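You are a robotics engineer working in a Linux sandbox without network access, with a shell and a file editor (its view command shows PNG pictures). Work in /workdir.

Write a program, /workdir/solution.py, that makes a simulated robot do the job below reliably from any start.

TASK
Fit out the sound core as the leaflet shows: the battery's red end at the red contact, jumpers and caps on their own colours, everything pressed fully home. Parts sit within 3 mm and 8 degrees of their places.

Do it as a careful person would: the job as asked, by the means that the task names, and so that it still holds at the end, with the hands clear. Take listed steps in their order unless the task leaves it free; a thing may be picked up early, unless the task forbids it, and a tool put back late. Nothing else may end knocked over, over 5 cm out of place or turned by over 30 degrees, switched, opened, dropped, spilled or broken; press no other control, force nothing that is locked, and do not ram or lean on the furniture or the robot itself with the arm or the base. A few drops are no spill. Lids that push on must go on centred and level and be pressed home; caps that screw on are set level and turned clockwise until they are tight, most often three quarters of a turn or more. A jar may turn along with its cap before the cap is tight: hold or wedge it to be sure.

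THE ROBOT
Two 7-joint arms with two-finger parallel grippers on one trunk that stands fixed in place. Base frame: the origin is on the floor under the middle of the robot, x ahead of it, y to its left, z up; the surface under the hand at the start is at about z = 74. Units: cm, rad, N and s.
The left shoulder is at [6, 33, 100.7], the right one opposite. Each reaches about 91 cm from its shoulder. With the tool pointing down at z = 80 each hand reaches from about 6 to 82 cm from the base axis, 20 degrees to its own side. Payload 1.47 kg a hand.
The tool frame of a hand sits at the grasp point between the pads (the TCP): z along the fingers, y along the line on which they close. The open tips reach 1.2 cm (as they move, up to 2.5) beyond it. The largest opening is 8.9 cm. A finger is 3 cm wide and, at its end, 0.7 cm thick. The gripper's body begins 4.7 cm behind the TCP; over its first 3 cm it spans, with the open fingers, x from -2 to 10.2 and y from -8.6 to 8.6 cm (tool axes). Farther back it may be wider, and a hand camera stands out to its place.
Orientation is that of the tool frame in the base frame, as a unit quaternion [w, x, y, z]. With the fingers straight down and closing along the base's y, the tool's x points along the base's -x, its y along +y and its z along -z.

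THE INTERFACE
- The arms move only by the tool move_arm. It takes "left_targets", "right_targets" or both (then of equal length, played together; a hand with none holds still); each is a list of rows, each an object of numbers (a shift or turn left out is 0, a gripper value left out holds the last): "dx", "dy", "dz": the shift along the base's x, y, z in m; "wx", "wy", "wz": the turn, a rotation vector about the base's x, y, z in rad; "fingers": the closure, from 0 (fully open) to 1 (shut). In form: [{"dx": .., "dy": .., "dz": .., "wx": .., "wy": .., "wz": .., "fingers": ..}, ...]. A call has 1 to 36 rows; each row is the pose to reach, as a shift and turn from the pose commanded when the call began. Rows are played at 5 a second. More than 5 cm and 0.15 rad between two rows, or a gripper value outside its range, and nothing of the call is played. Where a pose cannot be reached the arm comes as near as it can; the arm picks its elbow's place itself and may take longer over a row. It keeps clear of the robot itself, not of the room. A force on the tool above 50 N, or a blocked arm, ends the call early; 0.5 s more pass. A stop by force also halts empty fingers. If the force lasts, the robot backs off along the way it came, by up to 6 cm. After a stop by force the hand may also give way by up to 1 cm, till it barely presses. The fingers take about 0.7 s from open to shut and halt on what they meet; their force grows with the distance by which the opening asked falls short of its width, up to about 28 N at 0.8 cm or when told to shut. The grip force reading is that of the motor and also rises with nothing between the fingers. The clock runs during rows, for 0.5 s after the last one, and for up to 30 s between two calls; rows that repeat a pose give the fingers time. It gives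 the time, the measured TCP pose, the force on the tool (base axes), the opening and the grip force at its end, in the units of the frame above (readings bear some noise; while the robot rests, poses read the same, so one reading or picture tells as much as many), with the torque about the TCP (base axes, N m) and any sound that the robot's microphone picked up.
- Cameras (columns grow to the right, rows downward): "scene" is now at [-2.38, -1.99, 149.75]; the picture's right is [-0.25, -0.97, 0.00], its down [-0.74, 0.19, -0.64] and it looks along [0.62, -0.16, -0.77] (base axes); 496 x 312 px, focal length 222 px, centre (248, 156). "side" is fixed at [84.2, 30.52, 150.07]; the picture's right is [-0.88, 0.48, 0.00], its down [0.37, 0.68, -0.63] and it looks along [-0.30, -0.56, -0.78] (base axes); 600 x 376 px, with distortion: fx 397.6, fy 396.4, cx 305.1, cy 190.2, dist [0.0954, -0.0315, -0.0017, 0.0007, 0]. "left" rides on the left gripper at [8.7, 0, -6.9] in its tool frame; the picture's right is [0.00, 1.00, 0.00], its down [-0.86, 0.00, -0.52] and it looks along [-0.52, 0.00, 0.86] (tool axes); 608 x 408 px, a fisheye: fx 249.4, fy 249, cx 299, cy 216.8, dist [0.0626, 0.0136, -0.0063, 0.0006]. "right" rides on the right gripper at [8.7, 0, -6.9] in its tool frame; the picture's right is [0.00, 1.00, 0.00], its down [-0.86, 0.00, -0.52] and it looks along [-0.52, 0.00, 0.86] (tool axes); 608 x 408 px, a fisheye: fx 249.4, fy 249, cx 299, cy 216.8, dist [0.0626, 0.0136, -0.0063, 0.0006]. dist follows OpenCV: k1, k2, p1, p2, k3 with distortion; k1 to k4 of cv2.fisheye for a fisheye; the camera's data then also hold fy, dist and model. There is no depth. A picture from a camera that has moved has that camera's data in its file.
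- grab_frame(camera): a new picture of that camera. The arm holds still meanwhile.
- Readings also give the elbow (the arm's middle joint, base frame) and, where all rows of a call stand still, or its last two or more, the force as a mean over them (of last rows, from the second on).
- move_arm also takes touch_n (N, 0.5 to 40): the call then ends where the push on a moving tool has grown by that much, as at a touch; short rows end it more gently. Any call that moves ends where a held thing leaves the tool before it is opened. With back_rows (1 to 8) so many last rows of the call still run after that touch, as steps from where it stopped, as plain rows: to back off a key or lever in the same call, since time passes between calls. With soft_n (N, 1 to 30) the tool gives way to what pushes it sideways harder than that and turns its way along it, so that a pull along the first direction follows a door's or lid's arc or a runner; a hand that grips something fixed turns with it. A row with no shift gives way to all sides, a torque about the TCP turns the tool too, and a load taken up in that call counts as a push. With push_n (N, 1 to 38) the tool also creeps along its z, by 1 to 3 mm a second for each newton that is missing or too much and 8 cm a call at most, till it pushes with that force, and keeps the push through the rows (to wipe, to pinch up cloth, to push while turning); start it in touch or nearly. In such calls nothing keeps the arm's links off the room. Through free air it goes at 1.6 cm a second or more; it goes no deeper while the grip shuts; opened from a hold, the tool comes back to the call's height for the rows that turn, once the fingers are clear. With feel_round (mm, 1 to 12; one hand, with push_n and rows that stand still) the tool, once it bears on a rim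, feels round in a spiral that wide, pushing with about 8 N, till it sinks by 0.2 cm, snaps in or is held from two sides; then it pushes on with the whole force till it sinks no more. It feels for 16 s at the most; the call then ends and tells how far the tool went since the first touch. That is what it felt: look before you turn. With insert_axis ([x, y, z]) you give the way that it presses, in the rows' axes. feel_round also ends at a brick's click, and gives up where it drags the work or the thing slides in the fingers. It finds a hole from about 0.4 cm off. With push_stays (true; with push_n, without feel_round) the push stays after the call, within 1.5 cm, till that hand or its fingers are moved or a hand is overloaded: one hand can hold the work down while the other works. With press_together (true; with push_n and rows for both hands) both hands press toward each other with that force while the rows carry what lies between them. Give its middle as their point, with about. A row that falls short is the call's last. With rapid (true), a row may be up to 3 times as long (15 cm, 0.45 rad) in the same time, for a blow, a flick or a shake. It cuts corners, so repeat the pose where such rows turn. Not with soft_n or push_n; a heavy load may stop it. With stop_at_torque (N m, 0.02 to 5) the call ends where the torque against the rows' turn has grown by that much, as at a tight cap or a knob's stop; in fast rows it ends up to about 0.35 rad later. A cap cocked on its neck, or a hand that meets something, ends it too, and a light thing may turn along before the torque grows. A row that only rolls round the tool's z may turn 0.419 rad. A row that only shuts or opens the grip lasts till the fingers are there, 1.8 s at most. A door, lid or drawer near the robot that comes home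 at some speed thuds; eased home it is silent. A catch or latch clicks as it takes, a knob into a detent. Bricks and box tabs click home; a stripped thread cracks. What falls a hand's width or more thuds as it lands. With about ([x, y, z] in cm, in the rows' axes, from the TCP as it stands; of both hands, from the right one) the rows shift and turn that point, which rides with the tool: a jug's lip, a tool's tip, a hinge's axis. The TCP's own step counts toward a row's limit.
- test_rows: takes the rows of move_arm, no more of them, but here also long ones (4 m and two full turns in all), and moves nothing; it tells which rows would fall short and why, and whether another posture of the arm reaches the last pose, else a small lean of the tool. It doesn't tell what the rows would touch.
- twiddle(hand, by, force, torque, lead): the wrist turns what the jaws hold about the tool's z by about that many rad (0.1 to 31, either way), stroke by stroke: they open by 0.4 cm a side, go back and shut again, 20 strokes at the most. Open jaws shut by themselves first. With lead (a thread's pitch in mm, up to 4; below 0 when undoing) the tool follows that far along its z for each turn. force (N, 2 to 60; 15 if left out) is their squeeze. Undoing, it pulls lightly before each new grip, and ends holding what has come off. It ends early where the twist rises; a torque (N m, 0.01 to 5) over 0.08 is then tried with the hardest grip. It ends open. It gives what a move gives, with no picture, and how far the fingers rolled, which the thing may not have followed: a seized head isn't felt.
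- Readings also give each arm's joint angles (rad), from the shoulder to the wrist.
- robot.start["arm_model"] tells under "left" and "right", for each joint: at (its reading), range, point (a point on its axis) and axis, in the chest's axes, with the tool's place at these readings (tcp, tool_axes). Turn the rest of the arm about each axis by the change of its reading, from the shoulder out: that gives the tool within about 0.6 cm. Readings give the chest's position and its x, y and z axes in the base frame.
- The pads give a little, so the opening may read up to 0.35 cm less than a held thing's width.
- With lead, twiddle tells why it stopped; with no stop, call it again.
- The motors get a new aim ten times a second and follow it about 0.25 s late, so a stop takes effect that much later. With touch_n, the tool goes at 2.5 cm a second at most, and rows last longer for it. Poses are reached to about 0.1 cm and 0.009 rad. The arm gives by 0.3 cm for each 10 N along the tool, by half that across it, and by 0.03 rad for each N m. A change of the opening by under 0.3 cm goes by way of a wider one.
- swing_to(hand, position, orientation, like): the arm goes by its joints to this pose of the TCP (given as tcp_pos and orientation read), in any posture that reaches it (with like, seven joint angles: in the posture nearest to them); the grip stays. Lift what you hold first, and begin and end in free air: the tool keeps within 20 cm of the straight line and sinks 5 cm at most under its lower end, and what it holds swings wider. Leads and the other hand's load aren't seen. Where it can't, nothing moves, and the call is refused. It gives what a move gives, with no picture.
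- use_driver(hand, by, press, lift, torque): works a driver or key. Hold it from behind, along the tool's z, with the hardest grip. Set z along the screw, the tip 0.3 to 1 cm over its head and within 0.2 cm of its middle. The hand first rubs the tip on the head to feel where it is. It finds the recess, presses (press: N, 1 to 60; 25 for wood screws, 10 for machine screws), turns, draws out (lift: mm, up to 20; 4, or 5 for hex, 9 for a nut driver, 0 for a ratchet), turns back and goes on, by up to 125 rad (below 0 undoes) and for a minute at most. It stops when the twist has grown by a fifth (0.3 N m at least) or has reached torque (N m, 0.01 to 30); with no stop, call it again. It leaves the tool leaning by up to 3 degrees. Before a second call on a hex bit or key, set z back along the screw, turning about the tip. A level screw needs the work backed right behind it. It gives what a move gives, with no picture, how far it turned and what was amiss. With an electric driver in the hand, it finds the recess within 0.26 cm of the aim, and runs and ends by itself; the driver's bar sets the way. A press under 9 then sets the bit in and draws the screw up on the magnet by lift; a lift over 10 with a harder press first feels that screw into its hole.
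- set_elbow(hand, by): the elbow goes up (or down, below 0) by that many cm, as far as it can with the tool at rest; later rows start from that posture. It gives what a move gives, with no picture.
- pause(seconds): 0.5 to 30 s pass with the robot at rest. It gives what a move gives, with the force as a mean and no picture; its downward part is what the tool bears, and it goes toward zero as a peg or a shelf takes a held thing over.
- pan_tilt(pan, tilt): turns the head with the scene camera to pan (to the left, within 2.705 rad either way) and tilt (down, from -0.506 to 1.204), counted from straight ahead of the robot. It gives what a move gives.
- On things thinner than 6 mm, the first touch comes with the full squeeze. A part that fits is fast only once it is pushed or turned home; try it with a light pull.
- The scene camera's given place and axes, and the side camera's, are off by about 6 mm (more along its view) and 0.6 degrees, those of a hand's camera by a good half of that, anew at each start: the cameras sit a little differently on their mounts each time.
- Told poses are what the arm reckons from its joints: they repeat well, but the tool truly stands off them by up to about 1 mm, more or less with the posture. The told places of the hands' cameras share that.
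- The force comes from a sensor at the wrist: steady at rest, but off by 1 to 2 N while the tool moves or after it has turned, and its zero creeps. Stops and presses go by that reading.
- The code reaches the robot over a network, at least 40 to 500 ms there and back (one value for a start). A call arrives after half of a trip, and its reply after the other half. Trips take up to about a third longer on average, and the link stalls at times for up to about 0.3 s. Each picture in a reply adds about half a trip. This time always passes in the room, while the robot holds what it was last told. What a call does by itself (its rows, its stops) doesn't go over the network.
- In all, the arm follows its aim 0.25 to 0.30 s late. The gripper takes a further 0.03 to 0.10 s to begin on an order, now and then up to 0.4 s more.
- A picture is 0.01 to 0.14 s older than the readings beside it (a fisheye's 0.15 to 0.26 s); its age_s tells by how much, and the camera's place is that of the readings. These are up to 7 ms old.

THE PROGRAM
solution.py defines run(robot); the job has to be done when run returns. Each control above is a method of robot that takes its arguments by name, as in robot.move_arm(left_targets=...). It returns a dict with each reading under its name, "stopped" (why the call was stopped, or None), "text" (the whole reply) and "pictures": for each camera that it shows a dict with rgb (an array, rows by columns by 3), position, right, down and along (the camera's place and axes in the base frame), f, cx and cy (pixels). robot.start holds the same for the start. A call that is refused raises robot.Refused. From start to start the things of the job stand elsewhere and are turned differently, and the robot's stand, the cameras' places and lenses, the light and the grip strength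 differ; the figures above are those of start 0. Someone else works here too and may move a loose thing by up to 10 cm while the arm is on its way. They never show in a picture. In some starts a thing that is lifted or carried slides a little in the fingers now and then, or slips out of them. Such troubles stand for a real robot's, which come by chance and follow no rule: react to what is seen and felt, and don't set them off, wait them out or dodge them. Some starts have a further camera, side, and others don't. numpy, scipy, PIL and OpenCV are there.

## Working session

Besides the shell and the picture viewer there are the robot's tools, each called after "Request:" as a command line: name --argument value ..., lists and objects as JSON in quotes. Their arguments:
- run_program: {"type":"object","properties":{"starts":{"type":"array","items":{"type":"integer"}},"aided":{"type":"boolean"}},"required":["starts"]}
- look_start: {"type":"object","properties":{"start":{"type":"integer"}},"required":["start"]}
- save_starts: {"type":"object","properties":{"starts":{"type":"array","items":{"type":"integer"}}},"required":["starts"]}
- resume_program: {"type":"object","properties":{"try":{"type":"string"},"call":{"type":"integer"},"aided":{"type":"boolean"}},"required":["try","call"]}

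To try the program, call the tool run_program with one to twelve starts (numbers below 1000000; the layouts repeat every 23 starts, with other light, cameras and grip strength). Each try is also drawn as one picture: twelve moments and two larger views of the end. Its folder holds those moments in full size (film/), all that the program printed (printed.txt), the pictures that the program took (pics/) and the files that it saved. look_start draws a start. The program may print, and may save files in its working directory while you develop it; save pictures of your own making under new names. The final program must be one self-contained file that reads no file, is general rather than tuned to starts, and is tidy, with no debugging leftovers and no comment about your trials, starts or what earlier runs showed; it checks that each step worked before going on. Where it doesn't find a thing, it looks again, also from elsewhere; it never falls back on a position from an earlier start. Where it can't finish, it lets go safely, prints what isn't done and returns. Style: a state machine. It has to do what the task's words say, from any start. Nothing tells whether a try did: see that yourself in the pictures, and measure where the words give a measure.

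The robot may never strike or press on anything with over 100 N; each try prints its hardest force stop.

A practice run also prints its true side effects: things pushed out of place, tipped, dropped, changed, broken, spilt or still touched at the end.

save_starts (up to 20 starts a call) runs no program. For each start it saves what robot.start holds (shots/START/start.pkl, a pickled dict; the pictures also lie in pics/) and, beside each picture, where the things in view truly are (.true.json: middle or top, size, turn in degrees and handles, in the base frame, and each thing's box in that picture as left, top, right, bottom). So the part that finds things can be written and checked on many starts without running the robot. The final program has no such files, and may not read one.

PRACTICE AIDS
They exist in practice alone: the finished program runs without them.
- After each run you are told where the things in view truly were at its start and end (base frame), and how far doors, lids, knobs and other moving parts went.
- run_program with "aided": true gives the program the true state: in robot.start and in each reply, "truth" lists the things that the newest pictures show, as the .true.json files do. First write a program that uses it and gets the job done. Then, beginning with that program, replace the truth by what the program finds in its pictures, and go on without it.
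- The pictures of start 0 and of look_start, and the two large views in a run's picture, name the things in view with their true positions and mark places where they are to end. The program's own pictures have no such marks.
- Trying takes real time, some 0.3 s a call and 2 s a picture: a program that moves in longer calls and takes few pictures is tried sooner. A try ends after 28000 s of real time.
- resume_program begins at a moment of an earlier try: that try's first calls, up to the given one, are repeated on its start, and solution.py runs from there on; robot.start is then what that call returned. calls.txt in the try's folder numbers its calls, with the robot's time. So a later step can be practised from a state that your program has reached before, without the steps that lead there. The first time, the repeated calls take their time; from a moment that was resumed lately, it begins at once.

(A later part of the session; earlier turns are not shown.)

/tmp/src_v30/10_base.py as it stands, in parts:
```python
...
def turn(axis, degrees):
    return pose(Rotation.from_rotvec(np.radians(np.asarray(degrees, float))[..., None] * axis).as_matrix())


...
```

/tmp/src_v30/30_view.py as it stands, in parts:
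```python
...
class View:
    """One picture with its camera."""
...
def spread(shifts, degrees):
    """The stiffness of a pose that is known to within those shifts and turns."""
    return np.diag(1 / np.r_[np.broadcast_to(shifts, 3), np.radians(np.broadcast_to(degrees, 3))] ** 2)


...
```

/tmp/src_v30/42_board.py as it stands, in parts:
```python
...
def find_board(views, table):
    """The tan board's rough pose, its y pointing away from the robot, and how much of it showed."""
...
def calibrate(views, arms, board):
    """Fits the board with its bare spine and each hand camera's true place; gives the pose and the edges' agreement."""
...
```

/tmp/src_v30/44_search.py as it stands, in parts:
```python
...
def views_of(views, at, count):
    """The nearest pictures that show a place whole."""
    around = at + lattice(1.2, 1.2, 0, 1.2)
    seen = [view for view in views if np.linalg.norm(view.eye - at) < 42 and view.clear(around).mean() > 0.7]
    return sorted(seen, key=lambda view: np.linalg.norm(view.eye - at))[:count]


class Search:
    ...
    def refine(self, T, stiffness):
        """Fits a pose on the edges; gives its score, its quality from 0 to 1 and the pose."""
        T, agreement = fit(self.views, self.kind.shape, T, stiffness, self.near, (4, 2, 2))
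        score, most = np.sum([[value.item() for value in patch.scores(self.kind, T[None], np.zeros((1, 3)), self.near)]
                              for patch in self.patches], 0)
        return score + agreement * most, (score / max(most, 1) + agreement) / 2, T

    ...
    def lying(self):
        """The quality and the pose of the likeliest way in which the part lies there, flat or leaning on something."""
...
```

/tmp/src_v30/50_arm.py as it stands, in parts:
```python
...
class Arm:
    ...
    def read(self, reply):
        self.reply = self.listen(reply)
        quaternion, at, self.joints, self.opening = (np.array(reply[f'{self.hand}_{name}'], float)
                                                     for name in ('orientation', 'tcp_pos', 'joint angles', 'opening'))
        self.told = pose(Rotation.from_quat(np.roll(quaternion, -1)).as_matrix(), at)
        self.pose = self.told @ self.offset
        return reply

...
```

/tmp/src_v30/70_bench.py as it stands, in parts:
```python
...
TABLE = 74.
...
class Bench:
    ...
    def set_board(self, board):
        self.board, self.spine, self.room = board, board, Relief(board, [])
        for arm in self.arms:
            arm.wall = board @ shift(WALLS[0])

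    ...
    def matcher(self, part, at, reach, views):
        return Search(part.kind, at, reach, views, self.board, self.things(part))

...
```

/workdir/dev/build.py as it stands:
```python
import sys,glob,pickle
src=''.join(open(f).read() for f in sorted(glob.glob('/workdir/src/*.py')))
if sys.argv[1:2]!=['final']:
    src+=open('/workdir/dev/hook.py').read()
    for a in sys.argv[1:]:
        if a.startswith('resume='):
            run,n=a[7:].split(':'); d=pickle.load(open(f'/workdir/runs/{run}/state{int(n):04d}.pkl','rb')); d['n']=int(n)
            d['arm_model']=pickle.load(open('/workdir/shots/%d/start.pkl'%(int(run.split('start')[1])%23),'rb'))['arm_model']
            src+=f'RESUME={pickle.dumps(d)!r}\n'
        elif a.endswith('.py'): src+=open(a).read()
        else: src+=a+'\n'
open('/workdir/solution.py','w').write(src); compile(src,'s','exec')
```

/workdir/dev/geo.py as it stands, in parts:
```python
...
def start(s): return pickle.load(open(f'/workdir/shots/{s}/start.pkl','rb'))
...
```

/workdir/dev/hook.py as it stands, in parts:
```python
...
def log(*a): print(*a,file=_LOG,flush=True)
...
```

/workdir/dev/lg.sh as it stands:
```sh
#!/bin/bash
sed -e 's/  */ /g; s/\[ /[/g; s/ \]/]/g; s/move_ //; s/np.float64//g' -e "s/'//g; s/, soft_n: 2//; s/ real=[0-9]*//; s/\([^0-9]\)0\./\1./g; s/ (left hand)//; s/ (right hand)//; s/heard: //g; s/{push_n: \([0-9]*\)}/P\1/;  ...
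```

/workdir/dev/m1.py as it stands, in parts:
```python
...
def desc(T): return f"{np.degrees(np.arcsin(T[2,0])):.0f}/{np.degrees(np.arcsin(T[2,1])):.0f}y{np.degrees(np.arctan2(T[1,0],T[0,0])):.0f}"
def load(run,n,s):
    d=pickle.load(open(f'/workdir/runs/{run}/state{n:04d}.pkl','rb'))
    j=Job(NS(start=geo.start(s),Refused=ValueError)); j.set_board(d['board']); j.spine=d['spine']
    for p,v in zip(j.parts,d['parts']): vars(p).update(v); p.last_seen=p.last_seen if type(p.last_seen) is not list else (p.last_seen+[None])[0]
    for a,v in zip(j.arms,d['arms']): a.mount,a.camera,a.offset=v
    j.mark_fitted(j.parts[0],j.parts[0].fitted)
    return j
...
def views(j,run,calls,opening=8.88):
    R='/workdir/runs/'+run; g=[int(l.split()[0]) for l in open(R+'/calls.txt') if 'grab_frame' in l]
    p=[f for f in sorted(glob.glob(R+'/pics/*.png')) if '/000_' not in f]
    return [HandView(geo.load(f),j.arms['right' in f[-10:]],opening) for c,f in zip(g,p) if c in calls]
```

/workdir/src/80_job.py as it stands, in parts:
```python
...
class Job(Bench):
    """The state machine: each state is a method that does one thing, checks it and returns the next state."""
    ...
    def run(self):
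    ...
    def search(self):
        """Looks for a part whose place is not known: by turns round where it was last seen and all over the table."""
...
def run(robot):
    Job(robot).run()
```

View /workdir/pics/b.png

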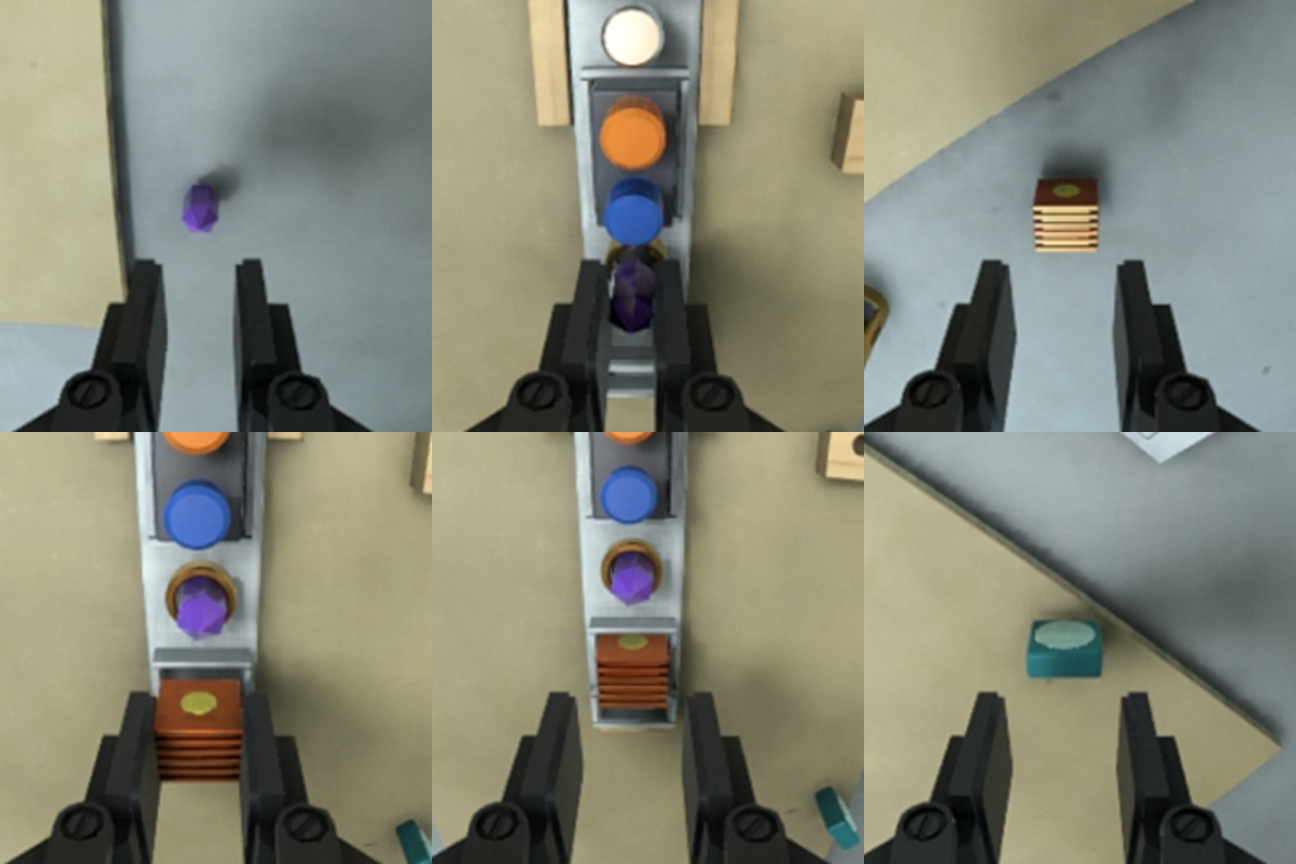

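```bash
cd /workdir/dev; export OMP_NUM_THREADS=1 OPENBLAS_NUM_THREADS=1; cat > c7.py <<'E'
from m1 import *
import re
def boot(run):
    R='/workdir/runs/'+run; s=int(run.split('start')[1])%23
    st=dict(geo.start(s)); j=Job(NS(start=st,Refused=ValueError))
    pics={n:geo.load(f'{R}/pics/000_{n}.png') for n in ('scene','left','right')}
    board,_=find_board([View(p) for p in pics.values()],TABLE); j.set_board(board)
    C=[l.split() for l in open(R+'/calls.txt')]
    g=[int(c[0]) for c in C if 'grab_frame' in c]; t=[float(c[1]) for c in C]
    last=[k for k in range(1,len(t)) if t[k]-t[k-1]>12][0]
    V=views(j,run,[c for c in g if c<=last]); board,a=calibrate(V,j.arms,board); j.set_board(board)
    return j,V,a
if __name__=='__main__':
    j,V,a=boot('031_start64'); print(len(V),a)
    p=j.parts[11]; at=np.array([60.5,-52.6,75.3]); ch=views_of(V,at,4); print([round(np.linalg.norm(v.eye-at)) for v in ch])
    S=j.matcher(p,at,1,ch); q,T=S.lying(); print(q,desc(T))
    H=j.matcher(p,at,.6,views(j,'031_start64',[316],2.))
    for name,s in (('far',S),('hover',H)):
        print(name,[(round(np.degrees(np.arctan2(U[1,0],U[0,0]))%60),round(sc,1)) for a in range(0,60,5) for sc,_,U in [s.refine(T@turn(Z,a),spread((0.2,0.2,0.01),(0.1,0.1,1)))]])
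E
python c7.py
```

```text
20 0.6171370855609575
[24, 24]
0.6319364513565867 0/0y2
far [(2, np.float64(14.4)), (6, np.float64(13.7)), (11, np.float64(12.9)), (16, np.float64(12.6)), (21, np.float64(11.8)), (26, np.float64(10.9)), (32, np.float64(10.7)), (37, np.float64(11.1)), (42, np.float64(11.9)), (47, np.float64(12.1)), (52, np.float64(13.4)), (57, np.float64(14.0))]
hover [(2, np.float64(8.3)), (6, np.float64(8.0)), (11, np.float64(7.1)), (16, np.float64(6.5)), (21, np.float64(5.9)), (26, np.float64(4.7)), (32, np.float64(4.4)), (37, np.float64(5.2)), (42, np.float64(5.6)), (47, np.float64(6.0)), (53, np.float64(7.2)), (57, np.float64(7.9))]
```

```bash
cd /workdir/runs; python - <<'E'
import re,glob
for f in sorted(glob.glob('02[89]*/log.txt')):
    L=open(f).read().split('\n'); out=[]
    for i,l in enumerate(L):
        if re.match(r'insert \[(orange|blue) cap',l):
            s=l[8]+':'
            for m in L[i+1:]:
                if not m.startswith(' '): break
                p=re.search(r"push_n': (\d+)",m); F=re.search(r'F \[(.*?)\]',m); r=re.search(r'rel \[(.*?)\]',m)
                if p and int(p[1])>5 or 'heard' in m:
                    F=[float(x) for x in F[1].split()]
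                    s+=f" {p[1] if p else 'G'}({F[2]:.1f},{(F[0]**2+F[1]**2)**.5:.0f})@{float(r[1].split()[2]):.2f}"+('S' if 'snap' in m else '')+('POP' if 'pop' in m else '')
            out.append(s)
    print(f[9:11],' | '.join(out).replace('0.','.'))
E
grep -h "pop" 029_start24/log.txt | cut -c1-250; grep -n -i "pop" /workdir/dev/*.py | cut -c1-140 | head
```

```text
23 o: 7(6.3,1)@.05 9(8.0,1)@.04 11(1.2,2)@-.02S | b: 7(8.2,3)@.13 9(9.3,3)@.12 11(1.5,2)@.02S
26 o: 7(7.7,2)@.19 9(8.4,1)@.18 11(1.9,3)@.08S | b: 7(7.3,1)@.10 9(8.9,2)@.10 11(11.6,2)@-.06SPOP
27 o: 7(7.0,2)@.14 9(6.9,0)@.01SPOP | b: 7(7.3,2)@.17 9(8.5,2)@.16 11(1.0,2)@.05S
30 o: 7(6.3,1)@.11 9(5.7,1)@-.01SPOP | b: 7(6.3,1)@.15 9(8.1,2)@.04S
31 o: 7(6.4,1)@.16 9(8.2,1)@.04S | b: 7(8.2,2)@.09 9(8.4,2)@.09 11(1.5,1)@-.05SPOP
33 o: 7(7.1,2)@.04 9(8.4,2)@.03 11(1.4,3)@-.01S | b: 7(7.5,2)@.05 9(9.2,2)@.04 11(1.1,2)@-.06S
34 o: 7(7.4,2)@.15 9(8.5,2)@.14 11(9.5,2)@.06S | b: 7(5.8,1)@.15 9(8.3,1)@.14 11(9.9,2)@.04S
35 o: 7(6.7,1)@.09 9(7.8,1)@.08 11(1.5,2)@-.02S | b: 7(7.2,2)@.15 9(8.1,2)@.14 11(1.6,3)@.00SPOP
36 o: 7(7.0,2)@.12 9(8.8,2)@.11 11(1.2,2)@.03S | b: 7(7.5,2)@.18 9(7.0,0)@.18 11(1.5,2)@.07S
38 o: 7(6.8,2)@.17 9(9.0,1)@.16 11(1.3,2)@.03SPOP | b: 7(7.0,2)@.10 9(9.1,2)@.09 11(1.7,3)@-.02SPOP
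41 o: 7(5.9,1)@.16 9(8.2,1)@.15 11(9.7,2)@.07S | b: 7(6.1,1)@.16 9(9.2,2)@.14 11(1.7,3)@.04S
45 o: 7(6.2,1)@.20 9(8.1,2)@.10S | b: 7(7.8,2)@.15 9(8.8,3)@.06S
24 o: 7(6.5,2)@.19 9(8.1,2)@.19 11(11.4,3)@.05SPOP | b: 7(6.9,2)@.20 9(8.1,2)@.19 11(11.0,2)@.06S
25 o: 7(6.2,1)@.23 9(9.3,2)@.22 11(1.9,3)@.09SPOP | b: 7(5.9,1)@.14 9(8.8,2)@.13 11(1.3,2)@-.03SPOP
28 o: 7(7.5,1)@.19 9(9.0,2)@.17 11(1.5,1)@.09S | b: 7(7.1,1)@.12 9(8.7,2)@.12 11(1.0,2)@.04S
29 o: 7(6.4,1)@.18 9(8.7,1)@.17 11(1.3,1)@.03SPOP | b: 7(6.0,1)@.17 9(8.8,1)@.16 11(1.7,2)@.06S
32 o: 7(6.0,2)@.19 9(8.7,3)@.09S | b: 7(5.8,1)@.13 9(8.6,1)@.04S
37 o: 7(7.7,2)@.23 9(8.7,2)@.23 11(1.0,2)@.07SPOP | b: 7(7.9,3)@.19 9(8.8,1)@.19 11(1.0,2)@.09S
39 o: 7(7.1,1)@.19 9(8.5,2)@.18 11(11.9,4)@.05SPOP | b: 7(6.4,1)@.16 9(8.7,2)@.14 11(11.0,1)@-.00SPOP
40 o: 7(6.3,1)@.16 9(8.6,3)@.03S | b: 7(7.1,1)@.19 9(8.7,2)@.18 11(1.3,3)@.07S
42 o: 7(6.4,1)@.18 9(9.8,3)@.17 11(9.4,1)@.08S | b: 7(6.3,1)@.16 9(8.1,2)@.07S
43 o: 7(7.0,1)@.18 9(8.6,2)@.18 11(9.5,1)@.04SPOP | b: 7(5.8,1)@.07 9(7.2,2)@-.03S
57 o: 7(7.7,2)@.17 9(9.1,2)@.19 11(11.3,3)@.10S | b: 7(6.3,2)@.18 9(8.6,1)@.17 11(11.4,3)@.07S
61 o: 7(6.3,1)@.18 9(8.8,2)@.17 11(11.4,3)@.05SPOP | b: 7(6.8,2)@.18 9(9.3,2)@.17 11(1.2,2)@.06S
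   #270 move_ {'push_n': 11, 'soft_n': 2} F [-2.6 -1.3 11.4] o 1.48 rel [-0.09  0.03  0.05] 0.1d  heard: snap, pop
/workdir/dev/exp3.py:1:# pop threshold: fit the switch only, then press on it with shut fingers
/workdir/dev/exp3.py:14:    popped=lambda:self.open_latches()>0
/workdir/dev/exp3.py:16:        press(x,yaw,(8,10,12,14,17,20,25,30),popped,**o)
/workdir/dev/exp3.py:17:        if popped(): press(0,0,(3,5,8,12),lambda:not popped())
/workdir/dev/snd2.py:10:            tag=(f_[1][0].upper()+f_[2]) if f_ else 'G'; bal+=h[1].count('snap')-h[1].count('pop')
/workdir/dev/st.py:10:        elif 'pop' in l: out.append('POP')
```

```bash
cd /workdir; cat dev/exp3.py; echo ----; head -30 dev/exp4.py; echo ----; head -30 dev/exp5.py; grep -l "pop" runs/0[01]*/log.txt | tr '\n' ' '
```

```text
# pop threshold: fit the switch only, then press on it with shut fingers
STEPS=[s for s in STEPS if s[0]=='switch block']
def poke(self):
    part=self.parts[0]; arm=self.arm; self.part=part
    def at(x,yaw):
        tools=self.seat(part)@shift(x,0,2.32+tip_height(0))@turn(Z,[yaw,yaw+180])@DOWN
        return tools[arm.effort(tools).argmin()]
    def press(x,yaw,forces,stop,**o):
        tool=self.home=at(x,yaw); log('  PRESS',x,yaw,o); self.travel(arm,tool,0)
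        arm.follow([shift(z=.6)@tool,shift(z=-.2)@tool],.2,rest=1,touch_n=2)
        for f in forces:
            if stop(): break
            arm.push(f,**o); log('      torque',arm.reply[arm.hand+'_torque'])
    popped=lambda:self.open_latches()>0
    for x,yaw,o in((1.3,90,{}),(-1.3,90,{}),(1.3,90,{'soft_n':1}),(1.3,90,{'soft_n':30}),(0,0,{})):
        press(x,yaw,(8,10,12,14,17,20,25,30),popped,**o)
        if popped(): press(0,0,(3,5,8,12),lambda:not popped())
    return self.finish
Job.poke=poke; Job.review=lambda s:s.poke
----
# watch the standing pin while it is gripped
_follow=Arm.follow; _grip=Arm.grip
def _tr(a,tag):
    a.picture(); log('  PIN',tag,a.pose[:3,3],a.opening,[(t['centre'],t['tilt']) for t in a.robot.last.get('truth',[]) if 'pin' in t['name']])
def follow(a,c,step=4.8,opening=None,rest=3,**o):
    r=_follow(a,c,step,opening,rest,**o)
    if o.get('touch_n')==5: _tr(a,'down')
    return r
def grip(a,o):
    r=_grip(a,o); _tr(a,'grip'); 
    for pan in(-1.2,0,1.2): a.robot.r.pan_tilt(pan=pan,tilt=-.1); a.robot.r.grab_frame(camera='scene')
    raise SystemError
Arm.follow=follow; Arm.grip=grip
----
# pull tests on fitted parts
def seat_grip(self,part):
    was=part.fitted; self.mark_fitted(part,False); part.pose=self.seat(part); g=grips_of(part.kind)
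    relief=Relief(self.board,self.things(part)); self.mark_fitted(part,was)
    c,t=g.options(self.seat(part),relief,self.arms,3.); c=c+g.costs
    if not np.isfinite(c).any(): return None
    ch=np.unravel_index(c.argmin(),c.shape); return self.arms[ch[0]],g.widths[ch[1]],t(*ch)
def rel(self,tag):
    a=self.arm; log('     ',tag,'z %.3f'%(a.pose-self.home)[2,3],'F',a.force,a.opening,re.findall(r'heard:.*',a.reply['text']))
def tug(self,part,hard=False):
    self.part=part; g=seat_grip(self,part); log('TUG',part.name,part.seat[0,3],g and (g[1],desc(g[2])))
    if not g: return
    arm,w,tool=g; self.home=tool; self.travel(arm,tool,w+.5); arm.follow([shift(z=1.5)@tool,tool],.5,rest=1,touch_n=4); arm.grip(0); rel(self,'grip')
    n=len(arm.sounds)
    for k in range(14 if hard else 3):
        arm.robot.r.pause(seconds=.5) if 0 else None
        arm.read(arm.robot.r.move_arm(**{arm.hand+'_targets':[{'dz':.0012 if k else .0012}]*3})); rel(self,'up')
        if len(arm.sounds)>n: break
    for k in range(20):
        arm.read(arm.robot.r.move_arm(**{arm.hand+'_targets':[{'dz':-.0012}]*3})); rel(self,'down')
        if arm.force[2]>4: break
    arm.grip(w+.5); rel(self,'open'); self.travel(arm,arm.pose)
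def poke(self):
    for i,h in PLAN: tug(self,self.parts[i],h)
    return self.finish
Job.poke=poke; Job.choose=poke
runs/012_start12/log.txt runs/012_start7/log.txt runs/013_start12/log.txt runs/013_start22/log.txt runs/016_start10/log.txt runs/017_start1/log.txt runs/017_start3/log.txt runs/017_start4/log.txt runs/019_start0/log.txt runs/019_start15/log.txt runs/019_start18/log.txt runs/019_start9/log.txt 
```

```bash
cd /workdir/runs; f=$(grep -l "PRESS" */log.txt); echo $f; for g in $f; do grep -A200 "^poke" $g | grep -v torque | bash ../dev/lg.sh | cut -c1-90 | awk '/PRESS/||/pop/||/snap/||/P30/{print}' | head -24; done
```

```text
016_start10/log.txt 016_start12/log.txt
 PRESS 1.3 90 {}
 #75 P30 F [-1.1 -.4 29.3] o .0 rel [. -.05 .02] 2.0d 
 PRESS -1.3 90 {}
 PRESS 1.3 90 {}
 #88 P30 F [-1. -1.1 28.9] o .0 rel [.08 .12 .01] 2.1d 
 PRESS -1.3 90 {}
 PRESS 1.3 90 {}
 #101 P30 F [-.2 -.1 28.3] o .0 rel [.03 .07 .01] 1.0d 
 PRESS -1.3 90 {}
 PRESS 1.3 90 {}
 #114 P30 F [.2 .4 28.3] o .0 rel [.02 .12 .03] 1.8d 
 PRESS -1.3 90 {}
 PRESS 1.3 90 {}
 #127 P30 F [-1.3 -.8 29.5] o .0 rel [. .07 .01] 1.8d 
 PRESS -1.3 90 {}
 PRESS 1.3 90 {}
 #140 P30 F [.7 . 28.4] o .0 rel [.05 .05 .01] 2.2d 
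 PRESS -1.3 90 {}
 PRESS 1.3 90 {}
 #153 P30 F [-3. -1.7 30.7] o .0 rel [-.01 .14 .] .7d 
 PRESS -1.3 90 {}
 PRESS 1.3 90 {}
 #166 P30 F [-1. -.1 29.1] o .0 rel [.1 .04 .02] 2.1d 
 PRESS -1.3 90 {}
 PRESS 1.3 90 {}
 #72 P30 F [-2.1 -.9 29.] o .0 rel [-.01 .07 .02] 1.7d 
 PRESS -1.3 90 {}
 PRESS 1.3 90 {}
 #85 P30 F [-1.6 -.8 29.1] o .0 rel [-.01 .03 .01] 2.0d 
 PRESS -1.3 90 {}
 PRESS 1.3 90 {}
 #98 P30 F [-2. -1.6 29.8] o .0 rel [-.01 .07 .02] 1.6d 
 PRESS -1.3 90 {}
 PRESS 1.3 90 {}
 #111 P30 F [-.9 -1.1 28.2] o .0 rel [.02 .07 .01] 1.6d 
 PRESS -1.3 90 {}
 PRESS 1.3 90 {}
 #124 P30 F [-2. -1.4 29.] o .0 rel [-.01 .14 .02] 1.9d 
 PRESS -1.3 90 {}
 PRESS 1.3 90 {}
 #137 P30 F [-1.4 -.6 29.5] o .0 rel [.03 .1 .] 1.7d 
 PRESS -1.3 90 {}
 PRESS 1.3 90 {}
 #150 P30 F [-1.2 -.7 29.5] o .0 rel [.02 .11 .01] 1.7d 
 PRESS -1.3 90 {}
 PRESS 1.3 90 {}
 #163 P30 F [.4 -.7 27.] o .0 rel [.04 .07 .01] 2.3d 
 PRESS -1.3 90 {}
```

```bash
cd /workdir/runs; python - <<'E'
import re,glob
for f in sorted(glob.glob('0*/log.txt')):
    L=open(f).read().split('\n')
    for i,l in enumerate(L):
        if re.match(r'tamp \[',l):
            s=f[:11]+' '+l[5:22]+':'
            for m in L[i+1:]:
                if not m.startswith(' '): break
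                p=re.search(r"push_n': (\d+)",m); F=re.search(r'F \[(.*?)\]',m); r=re.search(r'rel \[(.*?)\]',m)
                if r and (p or 'heard' in m):
                    s+=f" {p[1] if p else 'G'}@{float(r[1].split()[2]):.2f}"+('S' if 'snap' in m else '')+('POP' if 'pop' in m else '')
            if 'cap' in l: print(s)
E
grep -A9 "^relatch" 029_start24/log.txt 029_start37/log.txt -h | bash ../dev/lg.sh | cut -c1-100; grep -n "^plan \[orange\|^inspect \[orange" 029_start{24,37,39,61,29,43}/log.txt
```

```text
017_start1/ [orange cap] #291: 7@0.27 11@0.12SPOP 14@0.11 20@0.09
017_start1/ [orange cap] #303: 7@0.11 11@0.09 14@0.07 20@0.07
017_start3/ [orange cap] #229: 7@0.26 11@0.25 14@0.19POP 20@0.17
017_start3/ [orange cap] #248: 7@0.22 11@0.20 14@0.18 20@0.18
017_start4/ [orange cap] #324: 7@0.26 11@0.11SPOP 14@0.10 20@0.08
017_start4/ [orange cap] #336: 7@0.11 11@0.09 14@0.08 20@0.06
relatch [orange cap] #275 t=628
 press_on switch block 4.6
 #277 T3 F [.1 .2 -.1] o 2.77 rel [-.03 -.02 -.1] .4d 
 #278 G F [. .1 .2] o 2.2 rel [-.03 -.03 -.11] .3d 
 #279 P4 F [.4 -.6 3.3] o 2.2 rel [-.01 .01 -.1] .3d snap
 #280 G F [.2 -.1 .1] o 2.81 rel [-.03 -.1 -.28] .3d 
plan [blue cap] #282 t=643
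 right 1.5 -0/0y-15 > -0/-0y90 True
pick [blue cap] #282 t=643
 #285 T5 F [-.1 -.1 .] o 2.09 
--
relatch [orange cap] #298 t=680
 press_on switch block 4.6
 #300 T3 F [.3 -.2 .1] o 2.81 rel [-.08 .01 -.12] .4d 
 #301 G F [-.2 -1. .7] o 2.21 rel [-.05 .01 -.09] .4d snap
 #302 P4 F [-1.6 -1.3 3.8] o 2.21 rel [-.06 .01 -.09] .5d 
 #303 G F [.3 -.1 .] o 2.81 rel [-.06 .01 -.09] .5d 
plan [blue cap] #305 t=697
 right 1.5 -0/-0y-1 > 0/0y90 True
pick [blue cap] #305 t=697
 #308 T5 F [. -.1 .] o 2.08 
029_start24/log.txt:222:plan [orange cap] #255 t=586 real=1064
029_start37/log.txt:238:plan [orange cap] #279 t=642 real=1152
029_start39/log.txt:217:plan [orange cap] #238 t=478 real=857
029_start61/log.txt:203:plan [orange cap] #226 t=514 real=978
029_start29/log.txt:198:plan [orange cap] #223 t=536 real=964
029_start43/log.txt:182:plan [orange cap] #197 t=401 real=797
```

```bash
cd /workdir/runs; awk '/^insert \[orange/{f=1} f&&n++<46' 017_start3/log.txt | bash ../dev/lg.sh | cut -c1-100; grep -h "pop" 0*/log.txt | grep -v "snap, pop" | bash ../dev/lg.sh | cut -c1-120 | head -20
```

```text
insert [orange cap] #221 t=442
 #222 T4 F [.2 . -.1] o 1.47 rel [.08 -.01 .98] .2d 
 #223 T3 F [.1 . 1.1] o 1.47 rel [.01 .02 .18] .3d TOUCH
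 #224 P5 F [-1.1 -1.2 4.6] o 1.47 rel [-.07 .04 .19] .2d 
 #225 P7 F [-1.1 -1.9 6.9] o 1.47 rel [-.09 .04 .18] .2d 
 #226 G F [. -.1 -.2] o 2.07 rel [-.08 .02 .2] .2d snap
check [orange cap] #226 t=452
 spine a.66 [-.07 .01 .01] [-.1 . -.6]
 #229 seated q.35 h.14 true [.03 -.01 .26] -105.0 0
tamp [orange cap] #229 t=454
 #232 T3 F [-.3 -.2 .5] o .0 rel [-.07 .01 .27] .1d TOUCH
 #233 P7 F [-.7 .1 5.9] o .0 rel [-.07 .02 .26] .2d 
 #234 P11 F [-1.3 .8 10.] o .0 rel [-.06 .02 .25] .3d 
 #235 P14 F [-.8 .7 13.3] o .0 rel [-.06 .02 .19] .5d pop
 #236 P20 F [-1.7 .7 18.9] o .0 rel [-.02 .06 .17] .7d 
 SHORT [-.43 .33 -1.44] [.3 .7 .] [.03 .7 .53 1.61 -.4 .95 .68] []
check [orange cap] #239 t=477
 spine a.64 [.04 -.03 .01] [.1 . -.4]
 #241 seated q.50 h.20 true [-.18 -.07 .26] -105.0 0
 spine a.64 [.03 -.09 .02] [. .1 -.7]
 #248 seated q.49 h.18 true [-.17 -.01 .25] -105.0 0
tamp [orange cap] #248 t=493
 #251 T3 F [-.3 .1 .7] o .0 rel [.07 .03 .27] .5d TOUCH
 #252 P7 F [-.8 .2 6.1] o .0 rel [.08 .06 .22] .7d 
 #253 P11 F [-1.6 .8 10.] o .0 rel [.12 .08 .2] .8d 
 #254 P14 F [-1.5 .7 13.3] o .0 rel [.13 .09 .18] 1.0d 
 #255 P20 F [-1.1 .9 19.7] o .0 rel [.15 .09 .18] 1.3d 
 SHORT [-.49 .35 -1.47] [.3 .8 .] [.07 .68 .48 1.62 -.38 .93 .68] []
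check [orange cap] #258 t=514
 spine a.65 [.03 -.05 .05] [. . -.3]
 #260 seated q.50 h.17 true [-.17 .05 .22] -105.0 0
 spine a.62 [.03 -.09 .02] [. .1 -.7]
 #267 seated q.47 h.20 true [-.16 .09 .25] -105.0 0
relatch [orange cap] #267 t=530
 #271 T3 F [. -.1 .7] o .0 rel [.02 -.02 .68] .1d TOUCH
 #272 P5 F [-1.3 -1.3 5.4] o .0 rel [-.01 .07 .63] .3d 
 #273 P8 F [-1.7 -1.5 8.] o .0 rel [. .08 .61] .4d 
 SHORT [-.17 -.06 -.63] [-.2 .2 .] [.37 .87 .38 1.23 -.32 1.1 -.79] []
plan [blue cap] #276 t=551
 left 1.5 -0/0y-59 > -0/-0y-91 True
pick [blue cap] #276 t=551
 #279 swing {hand: left} F [-.1 .3 .] o 8.88 q [-.7 -.34 .7 2.29 .24 1.13 -.4] > [.18 -.04 .09 2.16 
 #282 T5 F [-.2 .4 .] o 2.04 
 #283 G F [-.2 .2 .] o 1.47 
 hover q.82 [.02 -.05 .] [. . .]
carry [blue cap] #283 t=570
 #191 P15 F [-5.5 2.2 14.7] o 1.19 rel [.03 .05 -.02] .5d pop
 #184 P15 F [-1.3 1.2 15.2] o 1.21 rel [.04 .09 -.05] .3d pop
 #242 P7 F [-.9 -1.5 5.] o 1.48 rel [.1 .08 .36] .4d pop
 #262 P15 F [. .2 13.4] o 1.48 rel [. .1 .06] 1.4d pop
 #168 G F [-.2 -.3 -.3] o 2.8 pop
 #565 G F [-.1 .3 .3] o 2.8 pop
 #235 P14 F [-.8 .7 13.3] o .0 rel [-.06 .02 .19] .5d pop
 #177 G F [.4 . .1] o 1.81 rel [. .04 .1] .3d pop, pop
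 #241 P7 F [-1.4 -.1 7.4] o .0 rel [-.05 .08 .46] .5d pop
 #383 P11 F [-2. -.2 11.1] o .0 rel [.03 .17 .01] .6d pop
 #105 G F [-.2 . -.2] o 3.32 rel [.09 -.02 -.1] .5d pop
 #217 P7 F [. -.1 6.6] o .0 rel [-.06 .06 1.45] .5d pop
 #339 P7 F [-1.6 .6 7.1] o .0 rel [-.14 .03 .53] .3d pop
 #134 G F [. . .1] o 3.33 rel [.02 -.01 -.02] .2d pop
 #241 P11 F [-1.4 -.9 11.7] o 1.6 rel [-.02 .01 .02] .7d pop
 #313 P7 F [-1. -.5 7.3] o .0 rel [-.08 .12 .57] .4d pop
 #449 P11 F [-1.2 -.5 11.] o .0 rel [-.02 .15 .02] .7d pop
 #339 G F [-.2 . .4] o 2.91 rel [.04 .08 -.13] .4d pop
 #250 G F [.1 .1 -.1] o 3.32 rel [-.01 -.01 .05] .2d pop
```

```bash
cd /workdir; python dev/build.py final; awk 'length>120' solution.py | wc -l; grep -c "hook\|pickle" solution.py; diff /tmp/final_v30.py solution.py; cp solution.py /tmp/final_v31.py; rm -rf /tmp/src_v31; cp -r src /tmp/src_v31
```

```text
0
0
1680a1681,1682
>                 if 'snap' in arm.sounds[heard:] and self.height() > 0.12:
>                     arm.push(force)  # a tight part snaps a little before it is all the way down
```

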